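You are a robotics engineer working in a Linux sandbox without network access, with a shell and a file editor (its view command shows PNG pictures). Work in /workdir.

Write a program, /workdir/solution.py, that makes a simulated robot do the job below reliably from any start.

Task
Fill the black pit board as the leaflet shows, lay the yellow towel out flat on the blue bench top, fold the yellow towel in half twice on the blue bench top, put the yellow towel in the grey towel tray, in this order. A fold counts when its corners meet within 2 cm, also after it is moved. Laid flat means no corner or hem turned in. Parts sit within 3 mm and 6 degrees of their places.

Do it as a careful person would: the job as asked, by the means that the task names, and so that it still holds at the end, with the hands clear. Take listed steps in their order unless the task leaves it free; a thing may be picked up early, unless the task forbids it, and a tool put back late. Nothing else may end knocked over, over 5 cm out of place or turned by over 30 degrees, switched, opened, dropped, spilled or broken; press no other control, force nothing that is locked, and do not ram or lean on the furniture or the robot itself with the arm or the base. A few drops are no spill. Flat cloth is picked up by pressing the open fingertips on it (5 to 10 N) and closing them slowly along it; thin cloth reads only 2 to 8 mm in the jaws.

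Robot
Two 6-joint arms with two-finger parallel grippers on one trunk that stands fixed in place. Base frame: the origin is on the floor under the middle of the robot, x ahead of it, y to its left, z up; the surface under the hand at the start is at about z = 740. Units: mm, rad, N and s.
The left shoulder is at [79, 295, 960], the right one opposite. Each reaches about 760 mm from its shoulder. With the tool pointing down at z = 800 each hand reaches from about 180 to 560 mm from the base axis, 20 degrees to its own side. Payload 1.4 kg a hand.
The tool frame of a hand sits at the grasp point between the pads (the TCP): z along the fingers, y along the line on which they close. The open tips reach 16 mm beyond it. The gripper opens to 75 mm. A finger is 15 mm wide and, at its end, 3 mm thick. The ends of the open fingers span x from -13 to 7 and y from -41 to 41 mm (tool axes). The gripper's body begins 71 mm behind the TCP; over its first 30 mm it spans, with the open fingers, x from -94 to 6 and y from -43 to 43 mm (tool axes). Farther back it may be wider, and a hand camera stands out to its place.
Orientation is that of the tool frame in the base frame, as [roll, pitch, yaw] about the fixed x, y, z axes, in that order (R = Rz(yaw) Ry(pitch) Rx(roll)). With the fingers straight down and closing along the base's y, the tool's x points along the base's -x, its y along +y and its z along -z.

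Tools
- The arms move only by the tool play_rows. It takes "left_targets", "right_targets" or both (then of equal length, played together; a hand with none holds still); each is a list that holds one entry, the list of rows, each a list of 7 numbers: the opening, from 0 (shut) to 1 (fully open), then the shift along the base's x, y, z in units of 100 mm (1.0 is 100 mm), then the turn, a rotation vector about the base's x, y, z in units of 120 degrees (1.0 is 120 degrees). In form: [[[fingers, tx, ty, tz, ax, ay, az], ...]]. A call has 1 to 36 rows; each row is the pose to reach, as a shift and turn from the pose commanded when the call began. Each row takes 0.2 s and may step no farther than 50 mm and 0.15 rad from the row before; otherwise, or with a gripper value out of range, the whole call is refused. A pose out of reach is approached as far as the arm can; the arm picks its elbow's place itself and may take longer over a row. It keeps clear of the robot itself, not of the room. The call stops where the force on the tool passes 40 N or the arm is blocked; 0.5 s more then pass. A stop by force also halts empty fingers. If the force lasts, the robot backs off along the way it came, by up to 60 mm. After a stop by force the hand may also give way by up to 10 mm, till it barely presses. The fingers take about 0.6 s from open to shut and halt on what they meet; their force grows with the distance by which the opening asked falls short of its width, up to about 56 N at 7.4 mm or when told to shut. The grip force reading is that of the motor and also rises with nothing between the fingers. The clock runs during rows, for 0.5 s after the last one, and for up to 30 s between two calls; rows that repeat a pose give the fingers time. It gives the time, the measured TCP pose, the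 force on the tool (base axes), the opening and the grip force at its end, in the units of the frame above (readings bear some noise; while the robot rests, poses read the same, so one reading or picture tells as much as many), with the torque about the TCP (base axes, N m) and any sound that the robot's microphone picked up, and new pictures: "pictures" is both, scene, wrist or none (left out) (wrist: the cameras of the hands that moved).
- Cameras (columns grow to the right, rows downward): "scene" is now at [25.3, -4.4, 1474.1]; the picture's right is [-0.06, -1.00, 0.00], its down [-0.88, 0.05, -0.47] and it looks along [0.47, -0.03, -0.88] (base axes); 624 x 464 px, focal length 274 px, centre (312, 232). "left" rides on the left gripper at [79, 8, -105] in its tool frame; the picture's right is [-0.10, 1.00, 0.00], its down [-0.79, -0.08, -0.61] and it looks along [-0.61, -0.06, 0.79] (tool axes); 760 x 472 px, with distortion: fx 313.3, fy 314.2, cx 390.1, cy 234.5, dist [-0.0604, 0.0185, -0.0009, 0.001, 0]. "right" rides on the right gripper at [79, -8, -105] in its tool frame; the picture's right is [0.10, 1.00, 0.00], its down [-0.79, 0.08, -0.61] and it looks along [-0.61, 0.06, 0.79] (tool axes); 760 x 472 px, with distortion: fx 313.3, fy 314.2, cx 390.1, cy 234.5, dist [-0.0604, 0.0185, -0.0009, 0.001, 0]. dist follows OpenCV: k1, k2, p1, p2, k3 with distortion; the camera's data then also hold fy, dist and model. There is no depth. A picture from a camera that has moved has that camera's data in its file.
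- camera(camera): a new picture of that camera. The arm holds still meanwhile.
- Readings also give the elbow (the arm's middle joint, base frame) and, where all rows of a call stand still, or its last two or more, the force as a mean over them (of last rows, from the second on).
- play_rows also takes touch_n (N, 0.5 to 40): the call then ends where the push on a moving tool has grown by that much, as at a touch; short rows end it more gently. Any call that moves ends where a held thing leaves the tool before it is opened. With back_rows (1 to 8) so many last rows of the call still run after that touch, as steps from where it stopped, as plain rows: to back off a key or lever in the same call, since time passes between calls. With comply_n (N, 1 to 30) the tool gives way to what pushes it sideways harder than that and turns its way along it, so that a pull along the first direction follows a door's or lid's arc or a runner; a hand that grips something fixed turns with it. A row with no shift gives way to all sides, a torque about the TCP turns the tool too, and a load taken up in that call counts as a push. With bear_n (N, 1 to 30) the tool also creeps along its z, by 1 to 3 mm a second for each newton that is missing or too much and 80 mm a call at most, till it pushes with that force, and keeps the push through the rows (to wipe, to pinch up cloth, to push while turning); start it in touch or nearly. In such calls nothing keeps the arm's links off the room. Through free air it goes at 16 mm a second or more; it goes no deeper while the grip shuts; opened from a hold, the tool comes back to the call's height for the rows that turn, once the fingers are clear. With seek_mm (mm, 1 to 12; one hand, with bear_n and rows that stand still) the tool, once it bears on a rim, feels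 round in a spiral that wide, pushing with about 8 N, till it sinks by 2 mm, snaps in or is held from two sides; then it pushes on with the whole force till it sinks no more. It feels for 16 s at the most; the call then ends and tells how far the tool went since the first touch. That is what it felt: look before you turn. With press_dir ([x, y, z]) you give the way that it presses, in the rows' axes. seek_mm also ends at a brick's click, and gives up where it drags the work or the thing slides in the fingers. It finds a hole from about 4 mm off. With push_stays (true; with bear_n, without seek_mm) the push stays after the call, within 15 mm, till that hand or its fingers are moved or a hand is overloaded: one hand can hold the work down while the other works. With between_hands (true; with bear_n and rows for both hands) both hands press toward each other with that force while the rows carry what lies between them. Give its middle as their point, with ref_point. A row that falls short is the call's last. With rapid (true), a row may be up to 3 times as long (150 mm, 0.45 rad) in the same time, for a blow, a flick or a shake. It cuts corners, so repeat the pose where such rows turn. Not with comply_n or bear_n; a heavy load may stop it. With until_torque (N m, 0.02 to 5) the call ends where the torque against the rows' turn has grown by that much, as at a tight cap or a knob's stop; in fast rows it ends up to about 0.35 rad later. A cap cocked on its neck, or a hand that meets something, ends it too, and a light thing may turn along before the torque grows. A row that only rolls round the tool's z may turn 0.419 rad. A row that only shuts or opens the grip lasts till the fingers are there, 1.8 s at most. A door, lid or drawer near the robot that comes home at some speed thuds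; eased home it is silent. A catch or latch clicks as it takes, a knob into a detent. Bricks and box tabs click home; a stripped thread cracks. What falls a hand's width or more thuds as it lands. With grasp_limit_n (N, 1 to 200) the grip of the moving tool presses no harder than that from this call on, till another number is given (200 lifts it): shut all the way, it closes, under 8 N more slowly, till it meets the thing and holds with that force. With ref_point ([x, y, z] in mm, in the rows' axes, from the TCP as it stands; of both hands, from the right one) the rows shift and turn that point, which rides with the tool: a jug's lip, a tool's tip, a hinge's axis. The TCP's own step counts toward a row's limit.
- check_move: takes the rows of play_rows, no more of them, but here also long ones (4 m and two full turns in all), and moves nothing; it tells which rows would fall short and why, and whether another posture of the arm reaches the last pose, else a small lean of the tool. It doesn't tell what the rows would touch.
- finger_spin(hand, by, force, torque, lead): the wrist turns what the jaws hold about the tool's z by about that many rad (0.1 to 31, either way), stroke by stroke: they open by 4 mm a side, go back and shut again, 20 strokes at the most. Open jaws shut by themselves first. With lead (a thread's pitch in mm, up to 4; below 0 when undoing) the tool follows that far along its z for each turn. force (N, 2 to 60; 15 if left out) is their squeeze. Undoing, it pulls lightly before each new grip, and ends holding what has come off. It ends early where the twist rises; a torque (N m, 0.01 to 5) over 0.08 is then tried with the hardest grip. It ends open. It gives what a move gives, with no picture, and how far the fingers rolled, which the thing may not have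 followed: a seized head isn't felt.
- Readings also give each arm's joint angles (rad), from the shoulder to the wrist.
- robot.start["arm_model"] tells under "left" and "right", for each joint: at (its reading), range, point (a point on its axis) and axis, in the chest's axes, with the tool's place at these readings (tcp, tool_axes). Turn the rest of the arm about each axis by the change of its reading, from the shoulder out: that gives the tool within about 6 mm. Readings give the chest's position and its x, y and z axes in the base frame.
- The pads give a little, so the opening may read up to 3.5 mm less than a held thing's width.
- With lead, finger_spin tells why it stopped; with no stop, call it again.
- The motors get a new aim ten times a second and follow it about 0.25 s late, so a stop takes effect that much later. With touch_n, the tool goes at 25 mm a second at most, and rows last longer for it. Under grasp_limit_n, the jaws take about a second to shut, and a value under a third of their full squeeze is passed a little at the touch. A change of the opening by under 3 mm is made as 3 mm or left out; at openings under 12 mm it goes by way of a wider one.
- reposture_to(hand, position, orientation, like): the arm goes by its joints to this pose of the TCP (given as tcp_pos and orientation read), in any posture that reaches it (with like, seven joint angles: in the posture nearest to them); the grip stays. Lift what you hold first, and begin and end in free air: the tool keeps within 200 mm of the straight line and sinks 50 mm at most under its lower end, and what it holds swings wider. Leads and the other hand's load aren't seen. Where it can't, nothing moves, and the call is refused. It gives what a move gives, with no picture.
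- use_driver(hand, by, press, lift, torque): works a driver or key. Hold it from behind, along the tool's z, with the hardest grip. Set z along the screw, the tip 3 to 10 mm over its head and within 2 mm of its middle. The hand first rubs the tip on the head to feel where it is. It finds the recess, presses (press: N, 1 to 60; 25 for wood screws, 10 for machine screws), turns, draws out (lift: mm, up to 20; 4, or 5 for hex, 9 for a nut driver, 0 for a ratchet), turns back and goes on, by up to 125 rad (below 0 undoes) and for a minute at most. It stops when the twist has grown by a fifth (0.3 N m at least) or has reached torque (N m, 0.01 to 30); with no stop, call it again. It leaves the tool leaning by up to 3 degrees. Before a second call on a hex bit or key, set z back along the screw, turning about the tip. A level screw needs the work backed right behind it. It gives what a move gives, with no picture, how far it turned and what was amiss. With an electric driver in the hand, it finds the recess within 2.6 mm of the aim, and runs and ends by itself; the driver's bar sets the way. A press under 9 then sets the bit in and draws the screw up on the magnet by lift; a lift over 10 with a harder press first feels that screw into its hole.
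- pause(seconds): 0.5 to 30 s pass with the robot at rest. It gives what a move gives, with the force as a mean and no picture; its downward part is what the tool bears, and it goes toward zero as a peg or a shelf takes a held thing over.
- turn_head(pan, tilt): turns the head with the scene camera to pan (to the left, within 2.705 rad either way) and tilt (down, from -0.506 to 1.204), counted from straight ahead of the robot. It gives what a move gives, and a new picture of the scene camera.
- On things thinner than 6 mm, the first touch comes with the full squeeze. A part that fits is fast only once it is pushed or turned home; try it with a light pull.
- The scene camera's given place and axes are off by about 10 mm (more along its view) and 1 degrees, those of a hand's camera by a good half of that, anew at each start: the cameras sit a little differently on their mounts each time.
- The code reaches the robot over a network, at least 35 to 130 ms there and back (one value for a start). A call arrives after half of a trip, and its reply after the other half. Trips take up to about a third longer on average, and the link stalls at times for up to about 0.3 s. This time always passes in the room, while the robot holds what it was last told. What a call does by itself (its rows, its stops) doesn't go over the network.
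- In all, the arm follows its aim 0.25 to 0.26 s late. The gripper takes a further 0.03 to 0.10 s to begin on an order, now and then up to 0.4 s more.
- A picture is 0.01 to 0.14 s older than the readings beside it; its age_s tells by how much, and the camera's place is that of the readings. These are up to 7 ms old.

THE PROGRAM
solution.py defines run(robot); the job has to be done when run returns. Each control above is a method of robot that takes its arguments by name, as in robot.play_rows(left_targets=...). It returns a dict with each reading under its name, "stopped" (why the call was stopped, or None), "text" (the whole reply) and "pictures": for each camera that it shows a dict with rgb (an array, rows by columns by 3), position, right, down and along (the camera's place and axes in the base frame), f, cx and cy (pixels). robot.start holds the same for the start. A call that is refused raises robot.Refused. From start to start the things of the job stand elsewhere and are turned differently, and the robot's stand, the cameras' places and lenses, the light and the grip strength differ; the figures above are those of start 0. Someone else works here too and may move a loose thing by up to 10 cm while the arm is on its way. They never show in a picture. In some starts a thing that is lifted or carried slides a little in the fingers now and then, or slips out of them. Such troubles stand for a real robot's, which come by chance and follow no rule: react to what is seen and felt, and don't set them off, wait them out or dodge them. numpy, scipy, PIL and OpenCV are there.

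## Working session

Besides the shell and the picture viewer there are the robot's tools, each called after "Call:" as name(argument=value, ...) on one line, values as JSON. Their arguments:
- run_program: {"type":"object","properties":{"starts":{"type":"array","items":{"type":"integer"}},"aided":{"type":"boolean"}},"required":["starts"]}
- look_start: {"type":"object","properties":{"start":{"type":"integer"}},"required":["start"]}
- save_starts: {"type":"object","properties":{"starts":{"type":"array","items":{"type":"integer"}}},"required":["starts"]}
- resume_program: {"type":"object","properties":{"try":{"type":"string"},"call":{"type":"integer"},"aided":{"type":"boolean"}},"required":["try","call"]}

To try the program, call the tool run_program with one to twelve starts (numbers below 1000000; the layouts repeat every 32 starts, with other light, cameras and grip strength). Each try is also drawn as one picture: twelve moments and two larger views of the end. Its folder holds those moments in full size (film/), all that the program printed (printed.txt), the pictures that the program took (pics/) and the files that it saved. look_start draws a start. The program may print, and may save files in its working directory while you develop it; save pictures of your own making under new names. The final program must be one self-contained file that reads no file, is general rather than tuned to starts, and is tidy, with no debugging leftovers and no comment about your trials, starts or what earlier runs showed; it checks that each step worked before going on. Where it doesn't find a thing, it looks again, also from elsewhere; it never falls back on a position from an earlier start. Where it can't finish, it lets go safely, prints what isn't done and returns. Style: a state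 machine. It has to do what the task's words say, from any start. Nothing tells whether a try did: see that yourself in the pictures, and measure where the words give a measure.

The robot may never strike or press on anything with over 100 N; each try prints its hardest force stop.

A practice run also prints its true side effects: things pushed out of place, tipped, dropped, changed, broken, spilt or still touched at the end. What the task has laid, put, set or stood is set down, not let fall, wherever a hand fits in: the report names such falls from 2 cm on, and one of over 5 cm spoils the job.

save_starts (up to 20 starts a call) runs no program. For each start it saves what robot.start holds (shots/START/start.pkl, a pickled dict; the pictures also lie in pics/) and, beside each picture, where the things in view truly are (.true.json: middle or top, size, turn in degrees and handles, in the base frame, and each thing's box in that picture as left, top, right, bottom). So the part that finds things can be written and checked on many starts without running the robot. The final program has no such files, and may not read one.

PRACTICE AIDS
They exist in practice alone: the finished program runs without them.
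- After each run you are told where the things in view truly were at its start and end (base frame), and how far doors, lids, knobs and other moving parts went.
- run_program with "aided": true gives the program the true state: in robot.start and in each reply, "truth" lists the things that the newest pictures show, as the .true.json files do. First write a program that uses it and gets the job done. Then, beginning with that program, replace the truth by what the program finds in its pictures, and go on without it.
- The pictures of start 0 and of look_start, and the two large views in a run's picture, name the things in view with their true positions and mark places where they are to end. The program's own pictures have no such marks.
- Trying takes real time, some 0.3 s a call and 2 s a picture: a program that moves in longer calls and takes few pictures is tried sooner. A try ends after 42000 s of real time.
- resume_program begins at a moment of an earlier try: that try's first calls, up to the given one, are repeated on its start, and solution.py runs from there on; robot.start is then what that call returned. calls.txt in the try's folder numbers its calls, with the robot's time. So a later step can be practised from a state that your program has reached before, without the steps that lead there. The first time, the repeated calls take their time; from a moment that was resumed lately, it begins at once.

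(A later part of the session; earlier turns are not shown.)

```bash
cd /workdir; cat src/70_parts.py
```

```text
# ---------------------------------------------------------------- handling the parts

PAD = np.array([-1.5, 0.0, 9.5])
PLAY = 12.0
SQUEEZE = 45
LEANS = range(-20, 41, 10)


Style = collections.namedtuple("Style", "lean skew roll grip", defaults=(0, 0, 0))
Style.__doc__ = "How to take a part: the hand's lean, turn off the part's axis and roll about it; which grip of a pen."


def holding(point, heading, lean, floor=-math.inf, roll=0.0, width=0.0):
    """The tool pose with the pads at a point, or as near over it as the fingertips stay above a floor."""
    T = pose(point, rz(heading) @ rx(roll) @ ry(math.pi - lean)) @ pose(-PAD)
    lowest = apply(T, [[x, y * width / 2, 16.2] for x in (-5.5, 6.5) for y in (-1, 1)])[:, 2].min()
    return shifted(T, UP * max(0.0, floor - lowest))


def grasps(part, T, style):
    """Tool poses for taking a part that rests at T."""
    turn = part.spot(T)[1] + rad(style.skew)
    if isinstance(part, Pen):
        point = apply(T, [0, 0, part.grips[style.grip]])
        return [holding(point, turn, rad(style.lean), point[2] - part.width / 2 + 1.5, rad(style.roll), part.width)]
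    headings = turn + np.radians(np.arange(90, 450, 60 if part.period < rad(90) else 20))
    return [holding(T[:3, 3], heading, rad(style.lean), T[2, 3] + part.flange + 2) for heading in headings]


def makeshift_styles(part):
    """All ways to take a part just to move it, and what each costs."""
    if isinstance(part, Pen):
        styles = itertools.product((-15, 0, 15, 30), (0, 180), (0, -12, 12, -22, 22, -32, 32), (0, 1))
    else:
        styles = itertools.product(range(-45, 46, 5), (0, -15, 15, 30))
    styles = [Style(*style) for style in styles]
    return {s: abs(s.lean - 15) / 30 + abs(wrap(s.skew, 180)) / 15 + abs(s.roll) / 10 for s in styles}


def resting_hold(part, style):
    """A part's pose in the hand that has taken it off the bench."""
    T = part.at([0, 0], 0)
    return inv(grasps(part, T, style)[0]) @ T


def upright_hold(part, lean, side=1):
    """A part's pose in the hand that seats it. A pen is gripped across its clip's direction."""
    if isinstance(part, Pen):
        return inv(holding([0, 0, part.grips[1]], side * rad(90), rad(lean)))
    return resting_hold(part, Style(lean))


def hands_apart(part, giving, taking):
    """The gap between two hands that hold one part so."""
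    return gap_between(*(placed(inv(hold), hand_balls(part.width + 2 * PLAY)) for hold in (giving, taking)))


def fitting_styles(part, leans):
    """The ways to take a part after which it can be seated with one of these leans, and what each costs."""
    if isinstance(part, Ring):
        return {Style(lean): cost for lean, cost in leans.items()}
    styles = {}
    for style in [Style(lean, skew) for lean in LEANS for skew in (0, 180)]:
        gaps = {lean: hands_apart(part, resting_hold(part, style), upright_hold(part, lean)) for lean in leans}
        styles[style] = abs(style.lean - 15) / 20 + min(leans[lean] + crowding(gaps[lean]) for lean in leans)
    return styles


class Handler:
    """Takes the parts off the bench and seats them on the board."""

    def __init__(self, mover):
        self.mover, self.rig, self.scene, self.arms = mover, mover.rig, mover.scene, mover.arms

    def cheapest(self, arm, choices, clearance, width, rise):
        """The best of some (cost, tool pose, ...) choices that the arm can come down to from `rise` above."""

        def tightness(choice):
            return crowding(min(clearance(shifted(choice[1], UP * z), width, True, False) for z in (0, rise / 2, rise)))

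        choices = [(c[0] + max(strain(arm, c[1]), strain(arm, shifted(c[1], UP * rise))), *c[1:]) for c in choices]
        return least_costly(choices, tightness)

    def seating(self, arm, part, hold):
        """The best (cost, tool pose, the part's pose on the board) for a part that is held so, or None."""
        board, choices = self.scene.board, []
        taken = [other.seat[:3, 3] for other in self.scene.seated()]
        for seat, turn in itertools.product(part.seats, range(0, 360, 15)):
            if all(norm(seat - other) > 10 for other in taken):
                place = pose(seat, rz(rad(turn)))
                unlike = isinstance(part, Ring) and abs(wrap(rad(turn), part.period)) > 0.01
                far_first = 8 - norm(apply(board.T, seat) - shoulder(arm.hand)) / 100
                choices.append((0.8 * unlike + far_first, board.T @ place @ inv(hold), place))
        return self.cheapest(arm, choices, self.mover.room(arm, part, other=False), part.width + 9, part.depth + 22)

    def seating_leans(self, part):
        """The arm that is to seat a part, and what each lean of its hand costs there."""
        for arm in self.by_nearness(self.scene.board.middle()):
            seatings = {lean: self.seating(arm, part, upright_hold(part, lean)) for lean in LEANS}
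            costs = {lean: best[0] + abs(lean - 15) / 20 for lean, best in seatings.items() if best}
            if costs:
                return arm, costs
        raise Trouble(f"the place of the {part.name} is out of reach")

    def by_nearness(self, point):
        return sorted(self.arms.values(), key=lambda arm: norm(point - shoulder(arm.hand)))

    def best_grasp(self, arm, part, styles, T=None):
        """The best (cost, tool pose, style) for taking a part, given what each style costs later, or None."""
        choices = [
            (cost + arm.distance(G) / 6, G, style)
            for style, cost in styles.items()
            for G in grasps(part, part.T if T is None else T, style)
        ]
        for but in ((part,), (part, self.scene.heap)):
            best = self.cheapest(arm, choices, self.mover.room(arm, *but, other=False), part.width + PLAY, 40)
            if best:
                return best
        return None

    def recognise(self, view, part, close=False):
        """Update a resting part's pose from a hand's picture; tells whether it was seen."""
        fit = resting_fit(view.among(self.scene.things(part)), part, part.T, not close)
        if not close and (fit.share < 0.75 or fit.count < 30):
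            other = self.scene.find(view, part, part.spot()[0], least=0.45)
            fit = other if other and other.share > fit.share else fit
        if fit.share < 0.4 or fit.count < 25:
            return False
        part.T = fit.T
        return True

    def confirm(self, part, first):
        """Get a close look at a resting part, with a certain arm if that can; tells whether it is there."""
        for arm, distances in ((first, (230, 280, 340)), (first, (400, 330, 460)), (self.mover.other(first), (300, 400))):
            view = self.mover.look_at(arm, part.middle(), distances)
            if view and self.recognise(view, part):
                return True
        part.T = None
        return False

    def inspect(self, part, first):
        """Make sure where a part rests; if it is not where it was seen, the hands' cameras search the bench."""
        if part.T is not None and self.confirm(part, first):
            return
        middle = self.scene.bench.T[1, 3]
        spots = [np.array([x, middle + y, BENCH]) for x in (200, 520) for y in (420, 140, -140, -420)]
        for spot in sorted(spots, key=lambda spot: abs(spot[1] - first.T[1, 3]) + spot[0]):
            view = self.mover.look_at(self.by_nearness(spot)[0], spot, (380, 320, 460))
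            fit = view and self.scene.find(view, part, least=0.45)
            if fit:
                part.T = fit.T
                if self.confirm(part, first):
                    return
        raise Trouble(f"the {part.name} is nowhere to be seen")

    def fetch(self, part):
        """Get a part into the hand that is to seat it; gives that arm."""
        seater, leans = self.seating_leans(part)
        picker = self.mover.other(seater) if isinstance(part, Pen) else seater
        styles = fitting_styles(part, leans)
        self.inspect(part, picker)
        if not self.best_grasp(picker, part, styles):
            self.bring_nearer(part, picker, styles)
        self.pick(picker, part, styles)
        if picker is not seater:
            self.hand_over(picker, seater, leans)
        return seater

    def bring_nearer(self, part, picker, styles):
        """Move a part to where it can be taken in one of the styles."""
        anyhow = makeshift_styles(part)
        for arm in self.by_nearness(part.middle()):
            if self.best_grasp(arm, part, anyhow):
                self.pick(arm, part, anyhow)
                self.put_aside(arm, lambda T: self.best_grasp(picker, part, styles, T))
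                return self.inspect(part, picker)
        raise Trouble(f"the {part.name} cannot be taken where it lies")

    def hover(self, arm, part, styles):
        """Get over a resting part and see that it is still there; gives the pose for taking it."""
        for _ in range(4):
            best = self.best_grasp(arm, part, styles)
            if not best:
                raise Trouble(f"the {part.name} cannot be taken where it lies")
            before = part.middle()
            self.mover.travel(arm, shifted(best[1], UP * 40), margin=20)
            if not self.recognise(self.rig.hand_view(arm), part, close=True):
                self.inspect(part, arm)
            elif norm(part.middle() - before) < 14:
                return min(grasps(part, part.T, best[2]), key=lambda G: strides(G, best[1]))
        raise Trouble(f"the {part.name} does not keep still")

    def pick(self, arm, part, styles):
        """Take a part off the bench in one of the styles."""
        arm.opening = part.width + PLAY + 8
        grasp = self.hover(arm, part, styles)
        arm.opening = part.width + PLAY
        self.rig.settle({arm: shifted(grasp, UP * 22)}, tries=1)
        self.rig.settle({arm: shifted(grasp, UP * 6)}, tries=1, speed=0.3)
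        self.rig.settle({arm: grasp}, within=1.5, tries=2, speed=0.2)
        self.take(arm, part)
        self.rig.straight({arm: shifted(arm.T, UP * 25)}, 0.3)
        self.check_hold(arm)

    def take(self, arm, part):
        """Shut the jaws on a part, which they set square between them."""
        self.rig.grip({arm: 0}, grasp_limit_n=SQUEEZE)
        hold = inv(arm.T) @ part.T
        axis = hold[:3, 2]
        hold = pose(hold[:3, 3], rotm(np.cross(axis, unit(axis * [1, 0, 1]))) @ hold[:3, :3])
        gripped = apply(hold, [0, 0, (PAD - hold[:3, 3]) @ hold[:3, 2]])
        arm.held, arm.hold = part, shifted(hold, [0, -gripped[1], 0])
        self.check_hold(arm)

    def check_hold(self, arm):
        part = arm.held
        part.T = arm.T @ arm.hold
        if not part.width - 5 < arm.width < part.width + 6.5:
            arm.held, part.T = None, part.at(*part.spot())
            raise Trouble(f"the {part.name} is not in the jaws")

    def refit_hold(self, arm, view, only_slips=False):
        """Measure how the part sits in the jaws. A pen that stands in them is seen end on: only slips show."""
        part, fits = arm.held, []
        view, pad = view.among(self.scene.things(part)), arm.T @ pose(PAD)
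        solids = [moved(solid, pose(-PAD) @ arm.hold) for solid in part.solids]
        least = 0.5
        if only_slips:
            least = max(0.75, Fit([view], solids, pad, [0.2] * 6, reaches=(3, 2), behind=BENCH_BLUE).share + 0.3)
        for shift, tip in ((0, 0), (5, 0), (0, 8), (0, -8)) if least < 1 else ():
            T = pad @ pose([0, 0, shift], ry(rad(tip)))
            fits.append(Fit([view], solids, T, [3, 0.5, 3, 1, 5, 1], pad, (14, 8, 5, 3, 2), BENCH_BLUE))
            if fits[-1].share > 0.8:
                break
        best = max(fits, key=lambda fit: fit.count, default=None)
        if best and best.share > least and best.count > 25:
            arm.hold = inv(arm.T) @ best.T @ pose(-PAD) @ arm.hold
        self.check_hold(arm)

    def meeting(self, giver, taker, leans):
        """The best (cost, giver's pose, taker's pose, taker's hold) for passing a pen on, low over the bench."""
        part, choices = giver.held, []
        backs = {giver: pose([0, 0, -50]), taker: pose([0, 0, -part.clear - 12])}
        holds = [(cost, upright_hold(part, lean, side)) for lean, cost in leans.items() for side in (1, -1)]
        holds = [(cost + crowding(hands_apart(part, giver.hold, hold), 1.0), hold) for cost, hold in holds]
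        turns = Rotation.random(1500, random_state=0).as_matrix()
        turns = turns[turns[:, 2, 2] < 0.2]
        places = itertools.cycle(itertools.product((300, 370), (-120, -40, 40), (830, 870, 930, 1000)))
        for R, place in zip(turns, places):
            G = pose(place, R)
            own = strain(giver, G) + (place[2] - 830) / 60 + giver.distance(G) / 8
            for cost, hold in sorted(holds, key=lambda entry: entry[0])[:4] if own < 10 else ():
                T = G @ giver.hold @ inv(hold)
                apart = strain(taker, T @ backs[taker]) + strain(giver, G @ backs[giver])
                choices.append((own + cost + max(strain(taker, T), apart), G, T, hold))
        rooms = {arm: self.mover.room(arm, other=False) for arm in (giver, taker)}

        def tightness(choice):
            G, T, wide = choice[1], choice[2], part.width + 2 * PLAY
            around = [rooms[a](P @ back, wide) for a, P in ((giver, G), (taker, T)) for back in (pose(), backs[a])]
            arms = gap_between(giver.balls(G, wide, False), taker.balls(T, wide))
            return crowding(min(around) - 12) + crowding(arms, 1.0)

        return least_costly(choices, tightness)

    def hand_over(self, giver, taker, leans):
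        """Pass a pen to the other hand, which takes it from its upper end."""
        part = giver.held
        self.refit_hold(giver, self.rig.hand_view(giver))
        best = self.meeting(giver, taker, leans)
        if not best:
            raise Trouble(f"the hands cannot meet to pass the {part.name}")
        hold, taker.opening = best[3], part.width + 2 * PLAY
        self.mover.travel(giver, best[1], margin=20)
        self.refit_hold(giver, self.rig.hand_view(giver))
        self.mover.travel(taker, part.T @ inv(hold) @ pose([0, 0, -part.clear - 12]), margin=20)
        for back in (part.clear - 25, 20, 0):
            self.check_hold(giver)
            view = self.rig.hand_view(taker).among(self.scene.things(part) + gripper(giver.T, giver.width))
            guess = slide(view, part.solids, [part.T], 30, BENCH_BLUE)[:1] or [(0, part.T)]
            fit = Fit([view], part.solids, guess[0][1], [4, 4, 4, 1.5, 1.5, 1.5], part.T, behind=BENCH_BLUE)
            part.T = fit.T if fit.share > 0.5 and fit.count > 25 else part.T
            self.rig.settle({taker: part.T @ inv(hold) @ pose([0, 0, -back])}, 1.5, 1 if back else 2, 0.3)
        self.take(taker, part)
        self.rig.grip({giver: part.width + 2 * PLAY}, grasp_limit_n=200)
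        giver.held = None
        self.rig.straight({giver: giver.T @ pose([0, 0, -50])}, 0.5)
        self.check_hold(taker)
        self.mover.step_aside(giver)

    def lower(self, arm, goal):
        """Let the held part down in steps, as the soft joints lag; gives how far above the goal it stays."""
        for _ in range(8):
            height = arm.T[2, 3] - goal[2, 3]
            if height < 1.5 or arm.force[2] > 5:
                break
            self.rig.settle({arm: shifted(goal, UP * max(height - 14, -1.5))}, tries=1, speed=0.2)
        return arm.T[2, 3] - goal[2, 3]

    def let_go(self, arm, rise):
        part, arm.held = arm.held, None
        self.rig.grip({arm: part.width + 9}, grasp_limit_n=200)
        self.rig.settle({arm: shifted(arm.T, UP * rise)}, within=10, tries=2)

    def put_aside(self, arm, suits=lambda T: True):
        """Set the part in the jaws down on a free spot of the bench; a pen as flat as the hand allows."""
        part, choices = arm.held, []
        low, high = self.scene.bounds()
        slants = (0, 20, 40, 60) if isinstance(part, Pen) else (0,)
        for x, y, turn, slant in itertools.product(range(250, 480, 45), range(-280, 281, 70), range(0, 360, 30), slants):
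            if x > low[0] + part.radius + 15 and low[1] + 100 < y < high[1] - 100:
                T = part.at([x, y], rad(turn))
                if isinstance(part, Pen):
                    T = T @ pose(R=ry(rad(-slant)) @ rz(-bearing(arm.hold[2, :2])))
                choices.append((abs(x - 340) / 100 + abs(y) / 150 + slant / 2, T @ inv(arm.hold), T))
        clearance, things = self.mover.room(arm, other=False), self.scene.obstacles(part)

        def tightness(choice):
            room = min(clearance(choice[1], part.width + 9, True, False), gap(placed(choice[2], part.balls), things) - 25)
            return crowding(room) if room < 3 or suits(choice[2]) else math.inf

        choices = [(c + max(strain(arm, G), strain(arm, shifted(G, UP * 40))), G, T) for c, G, T in choices]
        best = least_costly(choices, tightness)
        if not best:
            raise Trouble(f"there is no free spot for the {part.name}")
        self.mover.travel(arm, shifted(best[1], UP * 25), margin=20)
        self.lower(arm, best[1])
        part.T = part.at(*part.spot(best[2]))
        self.let_go(arm, 50)

    def sight_seat(self, arm):
        """Look at the board and at the part in the jaws, in one picture; tells whether the board was seen."""
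        view = self.rig.hand_view(arm)
        self.check_hold(arm)
        fit = self.mover.refit_board(view, reach=0) or self.mover.refit_board(view, reach=50)
        if fit:
            self.scene.board.T = fit.T
        self.refit_hold(arm, view, isinstance(arm.held, Pen))
        return fit is not None

    def over_seat(self, arm, place, height):
        return self.scene.board.T @ shifted(place, UP * height) @ inv(arm.hold)

    def approach_seat(self, arm):
        """Carry the part in the jaws to above its place, wherever the board is by then; gives that place."""
        part, board = arm.held, self.scene.board
        for _ in range(4):
            best = self.seating(arm, part, arm.hold)
            if not best:
                raise Trouble(f"the {part.name} cannot be seated as it is held")
            self.mover.travel(arm, self.over_seat(arm, best[2], part.depth + 40), margin=20)
            if not self.sight_seat(arm):
                self.mover.find_board(arm)
            elif norm(part.T[:2, 3] - (board.T @ best[2])[:2, 3]) < 20:
                return best[2]
        raise Trouble("the board does not keep still")

    def insert(self, arm, place, feel):
        """Line the part up over its place and let it down, feeling round if need be; tells whether it went home."""
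        part = arm.held
        for height in (14, 9, 7, 7, 7):
            self.rig.settle({arm: self.over_seat(arm, place, part.depth + height)}, tries=1, speed=0.35)
            if not self.sight_seat(arm):
                return False
            miss = (inv(self.scene.board.T @ place) @ part.T)[:3, 3] - UP * part.depth
            if norm(miss[:2]) < 1.0 and miss[2] < 13:
                break
        home = self.over_seat(arm, place, 0)
        if self.lower(arm, home) > 6 and feel:
            self.rig.press([arm], 6, 2, seek_mm=5)
            self.rig.ease_off(arm)
            self.lower(arm, home)
        self.check_hold(arm)
        return arm.T[2, 3] - home[2, 3] < 6

    def seat(self, arm):
        """Set the part in the jaws on its peg or into its tube, and let go."""
        part = arm.held
        for attempt in range(4):
            place = self.approach_seat(arm)
            if self.insert(arm, place, attempt > 0):
                part.seat = place
                return self.let_go(arm, part.clear)
            self.rig.lift([arm], part.depth + 20)
        raise Trouble(f"the {part.name} did not go home")

    def at_home(self, view, part):
        """How much of a seated part's outline shows where it should; None if too little of it is in sight."""
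        view = view.among(self.scene.things(part))
        crisp = [solid for solid in part.solids if not solid.shiny]
        fit = Fit([view], crisp, part.T, [1, 1, 1, 2, 2, 20], reaches=(4, 3, 2), behind=BENCH_BLUE)
        return fit.share if len(fit.edges[0][3]) > 14 else None

    def astray(self, parts):
        """Those of the parts, thought seated, that no view of the board shows in their places."""
        board, doubts = self.scene.board, {part: [] for part in parts}
        arm = self.by_nearness(board.middle())[0]
        self.mover.find_board(arm)
        seen_from = []
        for T in self.mover.viewpoints(arm, board.middle(), (260, 320, 380), margin=50):
            if doubts and len(seen_from) < 4 and all(strides(T, other) > 4 for other in seen_from):
                seen_from.append(T)
                self.mover.travel(arm, T)
                view = self.rig.hand_view(arm)
                fit = self.mover.refit_board(view)
                if fit:
                    board.T = fit.T
                    shares = {part: self.at_home(view, part) for part in doubts}
                    doubts = {part: doubts[part] + [s] * (s is not None) for part, s in shares.items() if (s or 0) < 0.4}
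        return [part for part, shares in doubts.items() if len(shares) > 1]
```

```bash
cd /workdir; cat src/75_strokes.py src/80_towel.py; cat dev/lab_fold.py dev/ex10.py dev/towel_log.py dev/hook.py dev/common.py
```

```text
# ---------------------------------------------------------------- strokes: pinching the cloth and carrying it

PINCH_LEANS = (-30, -15, 0, 15, 25, 35, 42)
PINCH_STYLES = np.array(list(itertools.product(range(-90, 91, 10), PINCH_LEANS, [0])))
CARRY_STYLES = np.array(list(itertools.product(range(-60, 61, 12), (*PINCH_LEANS, 52, 65), range(-45, 46, 15))))

Stop = collections.namedtuple("Stop", "point heading")
Manner = collections.namedtuple("Manner", "opening lean skew twist")
Manner.__doc__ = "How to pinch: the opening, the best lean, and how far the hand may be turned at first and later."
Route = collections.namedtuple("Route", "cost poses")


def tips_at(point, heading, lean, roll=0.0):
    """The tool pose that has the foremost edge of the fingertips at a point."""
    turn = rz(heading) @ rx(roll) @ ry(math.pi - lean)
    return pose(point, turn) @ pose([-6.5 * np.clip(lean / rad(15), -0.85, 1), 0, -16.2])


def tips_of(arm):
    return apply(arm.T, [0, 0, 16.2])


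class Ground:
    """A map of how far each spot of the bench top lies from things, from the edges and from the head's blind zone."""

    CELL, LOW = 3.0, np.array([100.0, -900.0])

    def __init__(self, scene, things):
        x, y = np.mgrid[0:300, 0:600] * self.CELL + self.LOW[:, None, None]
        low, high = scene.bounds()
        free = ((x > max(low[0] - 6, 180)) & (x < high[0]) & (y > low[1]) & (y < high[1])).astype(np.uint8)
        for solids, T in things:
            cells = self.cells(apply(T, np.vstack([solid.points for solid in solids])))
            cv2.fillConvexPoly(free, cv2.convexHull(cells[:, ::-1].astype(np.int32)), 0)
        self.map = self.CELL * (cv2.distanceTransform(free, cv2.DIST_L2, 5) - cv2.distanceTransform(1 - free, cv2.DIST_L2, 5))

    def cells(self, points):
        return np.clip(((points[..., :2] - self.LOW) / self.CELL).round().astype(int), 0, [299, 599])

    def room(self, middles, turn, length, width):
        """The least clearance round rectangles whose length lies along a direction."""
        share = np.linspace(-0.5, 0.5, 16)
        rim = np.array([(s * length, e * width, 0) for a in share for b in (-0.5, 0.5) for s, e in ((a, b), (b, a))])
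        cells = self.cells(np.asarray(middles)[..., None, :] + rim @ rz(turn).T)
        return self.map[cells[..., 0], cells[..., 1]].min(-1)


class Stroker:
    """Finds hand poses for the stops of a stroke, and makes the stroke."""

    def __init__(self, mover):
        self.mover, self.rig, self.scene, self.arms = mover, mover.rig, mover.scene, mover.arms
        self.pinching = []

    def route(self, arm, stops, manner, mate=None, but=()):
        """The cheapest Route of an arm through some stops, clear of the other arm's balls at each; or None."""
        clearance, best = self.mover.room(arm, self.scene.heap, *but, other=False), None

        def pose_at(k, style):
            return tips_at(stops[k].point, stops[k].heading + rad(style[0]), rad(style[1]), rad(style[2]))

        def awkwardness(k, style):
            T, width = pose_at(k, style), 25 if k else manner.opening
            poses = [T] if k else [T, shifted(T, UP * 45)]
            cost = max(strain(arm, P) for P in poses)
            if cost == math.inf:
                return cost
            apart = gap_between(arm.balls(T, width), mate[k]) if mate else math.inf
            return cost + crowding(min(apart, *(clearance(P, width, True) for P in poses)) - 5)

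        def cheapest(k, styles, costs):
            return least_costly(zip(costs, styles), lambda choice: awkwardness(k, choice[1]))

        for side in (0, 180):
            styles = PINCH_STYLES[abs(PINCH_STYLES[:, 0]) <= manner.skew]
            steps = [cheapest(0, styles + [side, 0, 0], abs(styles - [0, manner.lean, 0]) @ [1 / manner.skew, 0.03, 0])]
            twists = CARRY_STYLES[abs(CARRY_STYLES[:, 0]) <= manner.twist]
            while steps[-1] and len(steps) < len(stops):
                styles = twists + [steps[0][1][0], 0, 0]
                costs = (norm(styles - steps[-1][1], axis=1) / 40) ** 2 + abs(twists) @ [0.3 / manner.twist, 0, 0.006]
                steps.append(cheapest(len(steps), styles, costs))
            if steps[-1]:
                cost = steps[0][0] + sum(step[0] for step in steps[1:]) / 3
                if not best or cost < best.cost:
                    best = Route(cost, [pose_at(k, step[1]) for k, step in enumerate(steps)])
        return best

    def plan(self, strokes, manner, but=()):
        """(cost, {arm: poses}) for one or two arms and their stops, or None."""
        cost, paths, mate = 0.0, {}, None
        for arm, stops in strokes.items():
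            route = self.route(arm, stops, manner, mate, but)
            if not route:
                return None
            cost, paths[arm] = cost + route.cost, route.poses
            mate = [arm.balls(T, manner.opening) for T in route.poses]
        return cost, paths

    def displacement(self, arm, point, reach):
        """How far the towel's rim round a point lies from where the head saw it, by the hand's picture; or None."""
        view, slack, cell = self.rig.hand_view(arm), 10, 2.5
        plan = Plan(view, point - reach, point + reach, BENCH + 4, cell)
        free = unhidden(view, view.things + gripper(self.mover.other(arm).T, self.mover.other(arm).width))
        valid = ((plan.of(free) > 0.5) & plan.seen).astype(np.float32)
        seen = plan.of(yellow(view).astype(np.float32)) > 0.5
        expected = np.zeros(np.array(valid.shape) + 2 * slack, np.float32)
        cells = (self.scene.towel.rim[:, :2] - plan.low) / cell + slack
        cv2.fillPoly(expected, [(cells[:, ::-1] * 16).round().astype(np.int32)], 1, shift=4)
        wrong = cv2.matchTemplate(expected, valid * (1 - 2 * seen).astype(np.float32), cv2.TM_CCORR) + (valid * seen).sum()
        shifts = -cell * (np.moveaxis(np.indices(wrong.shape), 0, 2) - slack)
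        k = np.unravel_index((wrong + 0.1 * (shifts**2).sum(2)).argmin(), wrong.shape)
        return np.r_[shifts[k], 0], wrong[k] / (valid.sum() + 100)

    def pinch(self, paths, manner, reach):
        """Pinch the towel at the first pose of each path and raise it a little."""
        goals = {arm: path[0] for arm, path in paths.items()}
        for arm, T in goals.items():
            arm.opening = manner.opening
            self.mover.travel(arm, shifted(T, UP * 45), margin=18, but=(self.scene.heap,))
        for arm, T in goals.items():
            shift, mismatch = self.displacement(arm, T[:3, 3], reach)
            if norm(shift) > 20 or mismatch > 0.25:
                raise Trouble("the towel is not where it was seen")
        for height in (20, 12):
            self.rig.settle({arm: shifted(T, UP * height) for arm, T in goals.items()}, tries=1)
        self.pinching = list(goals)
        self.rig.press(goals, 5, 5)
        self.rig.grip({arm: 0 for arm in goals}, 2, bear_n=5, press_dir=[0, 0, -1])
        self.rig.lift(goals, 35)
        if any(arm.width < 1.5 for arm in goals):
            raise Trouble("a hand has missed the towel")

    def carry(self, paths, speed=0.5, rest=0):
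        """Follow paths in step, by straight lines."""
        lines = {arm: [T for A, B in zip([arm.T] + path, path) for T in line(A, B, 4)] for arm, path in paths.items()}
        if self.rig.play(lines, speed, rest, trust=0.7) or any(arm.width < 1.5 for arm in paths):
            raise Trouble("the towel has slipped or caught on something")

    def release(self, opening=30):
        arms, self.pinching = self.pinching, []
        self.rig.grip({arm: opening for arm in arms}, 2)
        self.rig.straight({arm: shifted(arm.T, UP * 60) for arm in arms}, 0.5)
# ---------------------------------------------------------------- handling the towel

CORNER = Manner(opening=40, lean=30, skew=90, twist=60)
NOSE = Manner(opening=72, lean=15, skew=10, twist=25)
WALL = Manner(opening=36, lean=10, skew=5, twist=6)
CORNER_INSET = 20.0
LAYING = ((340, 298), (290, 272), (200, 200), (90, 95), (25, 32), (0, 14))

Place = collections.namedtuple("Place", "cost middle turn")


def square(middle, turn, side=SHEET):
    """A square's corners, anticlockwise from the near left one."""
    return middle + side / 2 * np.array([[-1, 1, 0], [-1, -1, 0], [1, -1, 0], [1, 1, 0]]) @ rz(turn).T


def is_flat(towel):
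    sides = norm(sides_of(towel.quad()), axis=1)
    return towel.area > 0.955 * SHEET**2 and towel.flaw() < 12 and abs(sides - SHEET).max() < 18


class Folder:
    """Spreads the towel, folds it and puts it in the tray."""

    def __init__(self, mover):
        self.mover, self.rig, self.scene, self.arms = mover, mover.rig, mover.scene, mover.arms
        self.stroker = Stroker(mover)
        self.tray_shift = np.zeros(3)

    def ground(self, tray_shift=(0, 0, 0)):
        tray = self.scene.tray
        return Ground(self.scene, self.scene.things(self.scene.heap, tray) + [(tray.solids, shifted(tray.T, tray_shift))])

    def places(self, ground):
        """Places with room for the spread towel, the best first."""
        middles = np.array([[x, y, BENCH] for x in range(345, 500, 10) for y in range(-250, 251, 10)], float)
        found = []
        for turn in np.radians(range(-30, 31, 10)):
            room = ground.room(middles, turn, SHEET, SHEET)
            runway = ground.room(middles + 50 * level(turn), turn, SHEET, SHEET)
            costs = abs(middles - [400, 0, BENCH]) @ [0.01, 0.006, 0] + abs(turn) * 2
            costs += np.maximum(0, 35 - room) / 10 + np.maximum(0, 10 - runway) / 40
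            found += [Place(cost, middle, turn) for cost, middle in zip(costs[room > 14], middles[room > 14])]
        distinct = []
        for place in sorted(found, key=lambda place: place.cost):
            if len(distinct) < 8 and all(norm(place.middle - p.middle) + 100 * abs(place.turn - p.turn) > 35 for p in distinct):
                distinct.append(place)
        return distinct

    def choose_place(self, ground):
        """The best place at which the arms can also fold the towel, or None."""

        def folding(place):
            plan = self.plan_fold(square(place[1], place[2]), 1)
            return plan[0] / 2 if plan else math.inf

        best = least_costly(self.places(ground), folding)
        return best and Place(*best)

    def plan_tray_slide(self, shift):
        """The plan for sliding the tray by one of its walls, or None."""
        tray, plans = self.scene.tray, []
        for k, half in enumerate((111.5, 106.5, 111.5, 106.5)):
            outward = tray.spot()[1] + k * math.pi / 2
            point = tray.spot()[0] + half * level(outward) + UP * 9
            stops = [Stop(point + share * shift, outward + math.pi / 2) for share in (0, 0.5, 1)]
            plans += [self.stroker.plan({arm: stops}, WALL, (tray,)) for arm in self.arms.values()]
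        return min(filter(None, plans), key=lambda plan: plan[0], default=None)

    def make_room(self):
        """The best place for the spread towel; where there is none, the tray has to make way for a while."""
        tray, choices = self.scene.tray, []
        others = Ground(self.scene, self.scene.things(tray))
        for shift in [np.array([x, y, 0.0]) for x in (0, 30, 60) for y in range(0, -121, -30)]:
            if not shift.any() or others.room(tray.spot()[0] + shift, tray.spot()[1], 226, 216) > 0:
                places = self.places(self.ground(shift))
                choices += [(p.cost + 2.5 * shift.any() + abs(shift) @ [0.02, 0.008, 0], shift) for p in places[:1]]
        for _, shift in sorted(choices, key=lambda choice: choice[0]):
            place = self.choose_place(self.ground(shift))
            if place and (not shift.any() or self.plan_tray_slide(shift)):
                return place, shift
        raise Trouble("there is no room to spread the towel")

    def slide_tray(self, shift):
        """Take the tray by a wall and slide it over the bench."""
        tray, plan = self.scene.tray, self.plan_tray_slide(shift)
        if not plan:
            raise Trouble("the tray is out of reach")
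        ((arm, path),) = plan[1].items()
        arm.opening = WALL.opening
        self.mover.travel(arm, shifted(path[0], UP * 45), margin=20)
        for height in (22, 6, 0):
            self.rig.settle({arm: shifted(path[0], UP * height)}, tries=1, speed=0.3)
        self.rig.grip({arm: 0}, grasp_limit_n=200)
        if arm.width > 0.8:
            self.rig.straight({arm: shifted(arm.true(arm.aim), shift)}, 0.25, rest=1)
            self.tray_shift, tray.T = self.tray_shift + shift, shifted(tray.T, shift)
        self.rig.grip({arm: 24})
        self.rig.straight({arm: shifted(arm.T, UP * 60)}, 0.5)

    def plan_spread(self, left, right, place):
        """The plan for taking two tips of the rim, letting the towel hang and drawing it out on its place."""
        towel = self.scene.towel
        points = [towel.rim[k] + CORNER_INSET * towel.inward(k) + UP * 2 for k in (left, right)]
        start, chord = np.mean(points, axis=0), points[1] - points[0]
        swing, taut = wrap(place.turn - math.pi / 2 - bearing(chord)), SHEET / 2 - 20
        near = place.middle - (SHEET / 2 - CORNER_INSET) * level(place.turn)
        laying = [near + back * level(place.turn) + UP * z for back, z in LAYING]
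        half = min(norm(chord) / 2, taut)
        keys = [(start, 0, norm(chord) / 2), (start + UP * 110, 0, half)]
        keys += [(at_height((start + laying[0]) / 2, BENCH + 230), swing / 2, (half + taut) / 2 - 8)]
        keys += [(middle, swing, taut) for middle in laying]
        strokes = {}
        for hand, k in (("left", left), ("right", right)):
            across = SIDE[hand] * -unit(chord)
            strokes[self.arms[hand]] = [Stop(m + h * rz(a) @ across, bearing(towel.inward(k)) + a) for m, a, h in keys]
        plan = abs(swing) < rad(125) and self.stroker.plan(strokes, CORNER)
        return plan and (plan[0] + abs(swing), plan[1])

    def spread(self, place):
        """Lay the towel out by two corners of a hem; tells whether any were within reach."""
        hems = self.scene.towel.hems()
        for doubt, a, b in hems[:4]:
            plans = [self.plan_spread(*ends, place) for ends in ((a, b), (b, a)) if doubt < hems[0][0] + 1.5]
            if any(plans):
                paths = min(filter(None, plans), key=lambda plan: plan[0])[1]
                self.stroker.pinch(paths, CORNER, 45)
                self.stroker.carry({arm: path[1:4] for arm, path in paths.items()}, 0.6, rest=2)
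                self.stroker.carry({arm: path[4:] for arm, path in paths.items()})
                self.stroker.release(40)
                return True
        return False

    def drag(self, tips, goals):
        """Pull the towel by one of some (cost, index) tips of its rim to one of the points that goals gives for it."""
        towel, choices = self.scene.towel, []
        for (cost, k), arm in itertools.product(tips, self.arms.values()):
            start = towel.rim[k] + CORNER_INSET * towel.inward(k) + UP * 2
            for rank, goal in enumerate(goals(start)):
                points = [start, start + UP * 45, (start + goal) / 2 + UP * 55, goal + UP * 40, goal + UP * 14]
                choices.append((cost + rank / 2, {arm: [Stop(point, bearing(towel.inward(k))) for point in points]}))
        best = least_costly(choices, lambda choice: (self.stroker.plan(choice[1], CORNER) or [math.inf])[0])
        if not best:
            raise Trouble("the towel is out of reach")
        paths = self.stroker.plan(best[1], CORNER)[1]
        self.stroker.pinch(paths, CORNER, 45)
        self.stroker.carry({arm: path[1:] for arm, path in paths.items()})
        self.stroker.release()

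    def draw_near(self, place):
        """Pull the towel by a hem's nearer end to the near side of its place."""
        towel = self.scene.towel
        ends = [min(hem[1:], key=lambda k: towel.rim[k, 0]) for hem in towel.hems()[:1]]
        tips = [(norm(towel.rim[k] - place.middle + [150, 0, 0]) / 50 + 8 * (k not in ends), k) for k in towel.tips()]
        goals = [place.middle + rz(place.turn) @ [-115, y, 0] for y in (70, 30, -10)]
        self.drag(tips, lambda start: goals)

    def plan_stowing(self, quad, nose, tray_shift):
        """The plan for drawing the folded towel by its last crease over the tray's wall and into its middle."""
        middle, tray = quad.mean(0), self.scene.tray
        outward = bearing(np.cross(sides_of(quad)[nose], UP))
        start = (quad[nose] + quad[(nose + 1) % 4]) / 2 - 30 * level(outward) + UP * 12
        goal, plans = tray.spot()[0] + tray_shift, []
        for entry in bearing(goal - middle) + np.radians([0, -20, 20, -40, 40, -60]):
            swing, heading = wrap(entry - outward), outward + math.pi / 2
            stops = [Stop(start, heading), Stop(start + 25 * level(outward) + UP * 70, heading)]
            outside = goal - 130 * level(entry) + UP * 115
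            stops += [Stop(at_height((stops[1].point + outside) / 2, BENCH + 110), heading + swing / 2)]
            drawing = ((-130, 115), (-40, 105), (20, 75), (50, 40), (55, 24))
            stops += [Stop(goal + s * level(entry) + UP * z, heading + swing) for s, z in drawing]
            askew = abs(wrap(entry - tray.spot()[1], math.pi / 2)) + abs(swing) + abs(entry - bearing(goal - middle))
            for arm in self.arms.values():
                plan = self.stroker.plan({arm: stops}, NOSE, (tray,) if tray_shift.any() else ())
                plans += [(plan[0] + askew, plan[1])] if plan else []
        return min(plans, key=lambda plan: plan[0], default=None)

    def stow(self, paths):
        self.stroker.pinch(paths, NOSE, 120)
        self.stroker.carry({arm: path[1:] for arm, path in paths.items()}, 0.4)
        self.stroker.release(45)
METHOD={1:'M',2:'M'};TUNE={}
def _fold_strokes(self,quad,k,nth):
    m=METHOD[nth];p0,p1,q1,q0=(quad[(k+i)%4] for i in range(4));w=norm(p1-p0);z=2 if nth==1 else 7
    inset=45 if m=='M' else 30
    lines=[]
    for share in ((inset/w,1-inset/w) if nth==1 else (0.5,)):
        a,b=p0+share*(p1-p0),q0+share*(q1-q0);n=unit(b-a);Ln=norm(b-a);hd=bearing(n)+(0 if m=='X' else math.pi/2)
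        if m=='M':
            keys=[(0,0),(-45,95),(-100,165),(-50,143),(-5,128),(40,98),(80,55),(105,20),(125,14)] if nth==1 else [(0,0),(-70,100),(-160,175),(-90,150),(-20,125),(40,92),(85,50),(110,22),(130,16)]
            lines.append([Stop((a+b)/2+n*s+UP*(h+z),hd) for s,h in keys])
        else:
            s0,s1=(14,Ln-45) if m=='C' else (12,Ln-45)
            keys=[(s0,0)]+[((s0+s1)/2-(s1-s0)/2*math.cos(t),95*math.sin(t)+14*t/math.pi) for t in np.radians([35,70,110,145,180])]
            lines.append([Stop(a+n*s+UP*(h+z),hd) for s,h in keys])
    return lines
def _manner(nth): return Manner(40 if nth==1 else 50,20,10,12)
def plan_fold(self,quad,nth):
    plans=[];A=list(self.arms.values());sides=norm(sides_of(quad),axis=1)
    for k in range(4):
        if nth==2 and sides[k]>sides.mean(): continue
        lines=_fold_strokes(self,quad,k,nth)
        if nth==1:
            if abs(lines[0][0].point[1]-lines[1][0].point[1])<100: continue
            lines.sort(key=lambda l:-l[0].point[1]);options=[dict(zip(A,lines))]
        else: options=[{a:lines[0]} for a in A]
        for o in options:
            p=self.stroker.plan(o,_manner(nth))
            if p: plans.append((p[0]+(2*unit(lines[0][-1].point-lines[0][0].point)[1] if nth==2 else unit(lines[0][-1].point-lines[0][0].point)[0]),p[1],k))
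    return min(plans,key=lambda p:p[0],default=None)
Folder.plan_fold=plan_fold
def run(robot):
  try:
    J=Job(robot);F=J.folder;S=J.scene;V=START//32;K=F.stroker
    METHOD[1],METHOD[2]=['MM','CC','XX','MC','CM','XC','MX','CC','MM','CX','MC','XM'][V%12]
    J.get_ready();J.calibrate_arms()
    J.frame=(S.board.spot()[0]-truth_of('pit board',S.board.spot()[0])['centre'])*[1,1,0];say('METHOD',METHOD,J.frame)
    for p in list(S.parts):
        if p.T is not None and -150<p.middle()[1]<215: J.handler.seat(J.handler.fetch(p))
    def look(label): J.survey();towel_note(label);return S.towel
    def attempt(f):
        try: return f()
        except Trouble as e:
            say('TROUBLE',e)
            if K.pinching:
                J.rig.straight({a:shifted(a.T,UP*(BENCH+30-tips_of(a)[2])) for a in K.pinching},.5);K.release()
    def fold(nth):
        q=S.towel.quad();cost,paths,k=F.plan_fold(q,nth);n=unit(q[k-1]-q[k]);u=unit(q[(k+1)%4]-q[k]);c0=corners_now()[0]
        K.pinch(paths,_manner(nth),200);K.carry({a:P[1:] for a,P in paths.items()},.4);K.release(24 if nth==1 else 30)
        look('fold%d'%nth);c=corners_now()[0];lead=np.argsort(c0@n);B=np.array([n,u,UP]).T
        if nth==1:
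            pairs=[sorted(p,key=lambda i:c0[i]@n) for p in np.argsort(c0@u).reshape(2,2)];d=[(c[a]-c[b])@B for a,b in pairs];gap_=max(norm(d,axis=1))
            say('MISS1',METHOD[1],n[:2].round(),'%.0f'%gap_,np.round(d).astype(int).tolist(),'moved',np.round([(c[b]-c0[b])@n for a,b in pairs]))
        else:
            gap_=cdist(c,c).max();say('MISS2',METHOD[2],n[:2].round(),'%.0f'%gap_,((c[lead]-at_height(c.mean(0),BENCH))@B).round().astype(int).tolist(),'was',((c0[lead]-at_height(c0.mean(0),BENCH))@B).round().astype(int).tolist())
        return gap_,n*(1 if METHOD[nth]=='M' else -1)
    for rounds in range(2):
        for k in range(5):
            if is_flat(look('look')): break
            place,shift=F.make_room();say('place',place.middle[:2],round(place.turn,1))
            if shift.any(): attempt(lambda:F.slide_tray(shift));continue
            attempt(lambda:F.spread(place) or F.draw_near(place))
        else: return
        r=attempt(lambda:fold(1))
        if r and r[0]<45: break
    else: return
    r=attempt(lambda:fold(2))
    if r:
        J.mover.look_at(J.arms['left'],corners_now()[0].mean(0),(200,260));J.mover.step_aside(J.arms['left'])
        q=S.towel.quad();nose=(np.cross(sides_of(q),UP)@r[1]).argmax();plan=F.plan_stowing(q,nose,np.zeros(3));say('stow',plan and plan[0])
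        attempt(lambda:F.stow(plan[1]));look('tray');c=corners_now()[0];say('MISS3 %.0f'%cdist(c,c).max(),(S.towel.middle-S.tray.spot()[0]).round())
        J.mover.look_at(J.arms['right'],c.mean(0),(220,280))
  except Exception: say(traceback.format_exc())
def corners_now():
    t=_TRUTH['yellow towel'][-1];return np.array(t['own_corners'])+_J[0].frame,t
def towel_note(label):
    J=_J[0];P=J.scene.towel;q=P.quad();m='%s area %.3f sides %s flaw %.0f'%(label,P.area/SHEET**2,norm(sides_of(q),axis=1).round().astype(int),P.flaw())
    if _TRUTH:
        c,t=corners_now();m+=' | open %.2f top %d %s'%(t['lies_open'],t['top_z']-740,(c-[0,0,740]).round().astype(int).tolist())
    say(m)
def sty(T):
    h=bearing(np.cross(T[:3,1],UP));return round(math.degrees(h)),round(math.degrees(math.asin(T[:3,2]@level(h))))
traced(Stroker,'displacement',lambda S,r,a,p,reach:(a.hand[0],r[0][:2],round(float(r[1]),2)))
traced(Stroker,'pinch',lambda S,r,paths,m,reach:[(a.hand[0],P[0][:2,3].round(),sty(P[0]),sty(P[-1]),a.width) for a,P in paths.items()])
traced(Stroker,'carry',lambda S,r,paths,*a,**k:[(a.hand[0],(a.T[:3,3]-P[-1][:3,3]).round(),a.width) for a,P in paths.items()])
traced(Folder,'slide_tray',lambda F,r,s:s);traced(Folder,'draw_near')
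import pickle, time, traceback, os
np.set_printoptions(precision=1, suppress=True, linewidth=200)
_t0=time.time();_LOG=[];_NOW=[0.0];_TRUTH={};_LAST=[None]
def say(*a):
    with open('log.txt','a') as f: f.write(' '.join(map(str,('%4.0f %5.1f #%d'%(time.time()-_t0,_NOW[0],len(_LOG)),*a)))+'\n')
_call=Rig.call
def _logged(self,control,**k):
    r=_call(self,control,**k);_NOW[0]=r.get('time',_NOW[0])
    for t in r.get('truth',[]): _TRUTH.setdefault(t['name'],[]).append(t)
    _LOG.append(1);_LAST[0]=r
    with open('log.pkl','ab') as f: pickle.dump((control,k,r,{h:dict(T=a.T,aim=a.aim,mount=a.mount,width=a.width,hold=a.hold) for h,a in self.arms.items()}),f)
    if r.get('stopped'): say('  stop:',r['stopped'])
    if 'leant' in r.get('text',''): say('  LEANT:',[l for l in r['text'].split('\n') if 'leant' in l])
    return r
Rig.call=_logged
START=int(os.getcwd().split('start')[-1].split('_')[0])
NAMES={'socket':'wheel nut socket'}
def truth_of(name,near):
    c=[t for k,v in _TRUTH.items() if k.endswith(name) for t in v[-6:] if 'centre' in t][::-1]
    return min(c,key=lambda t:round(norm(np.array(t['centre'][:2])-near[:2])/20),default=None)
def traced(cls,name,after=None):
    f=getattr(cls,name)
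    def g(self,*a,**k):
        t=time.process_time()
        try: r=f(self,*a,**k)
        except Trouble as e: say(name,'TROUBLE',e);raise
        m=after(self,r,*a,**k) if after else ''
        if m is not None: say(name,m)
        return r
    g.__name__=name;setattr(cls,name,g)
def hold_text(arm):
    if arm.held is None: return 'empty'
    return '%s w%.1f hold %s tilt %.1f'%(arm.hand[0],arm.width,arm.hold[:3,3].round(1),np.degrees(np.arctan2(arm.hold[0,2],-arm.hold[2,2])))
def on_board(part):
    b=_TRUTH['black pit board'][-1];B=pose(at_height(b['centre'],BENCH),rz(rad(b['yaw'])));t=truth_of(part.name,apply(B,part.seat[:3,3]))
    return (apply(inv(B),t['centre'])-part.seat[:3,3]).round(1),t['tilt'],b['centre'],b['yaw']
def seat_note(H,r,arm):
    p=H.scene.seated()[-1];v=H.rig.hand_view(arm);f=H.mover.refit_board(v,reach=0)
    if f: H.scene.board.T=f.T
    H.scene.things()
    return p.name,on_board(p) if _TRUTH else '',f and round(f.share,2),[(q.name[:3],None if s is None else round(s,2)) for q in H.scene.seated() for s in [H.at_home(v,q)]]
traced(Handler,'inspect',lambda H,r,p,a:(p.name,p.middle().round(),_TRUTH and truth_of(p.name,p.middle())['centre']))
traced(Handler,'confirm',lambda H,r,p,a:None if r else 'FAILED')
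traced(Handler,'bring_nearer');traced(Handler,'put_aside')
traced(Handler,'pick',lambda H,r,a,p,s:hold_text(a))
traced(Handler,'hand_over',lambda H,r,g,t,l:hold_text(t))
traced(Handler,'sight_seat',lambda H,r,a:(r,hold_text(a),apply(inv(H.scene.board.T),a.held.T[:3,3]).round(1)))
traced(Handler,'lower',lambda H,r,a,g:(round(r,1),a.force))
traced(Handler,'seat',seat_note);traced(Mover,'find_board',lambda M,r,a:M.scene.board.spot())
_cal=calibrate
def calibrate(a,s,b):
    m=_cal(a,s,b);say('calib',a.hand,norm(m.reshape(-1,6),axis=1),a.shift,b.spot()[0],[p.name for p in _J[0].scene.parts if p.T is None])
_J=[];_ji=Job.__init__
def _init(s,r): _ji(s,r);_J.append(s)
Job.__init__=_init
traced(Handler,'astray',lambda H,r,p:[q.name for q in r]);traced(Handler,'at_home',lambda H,r,v,p:None if r is None or r>.6 else (p.name,round(r,2)));traced(Job,'recover');traced(Job,'get_ready');traced(Job,'fill_board',lambda J,r:None)
def print(*a): say('PRINT',*a)
```

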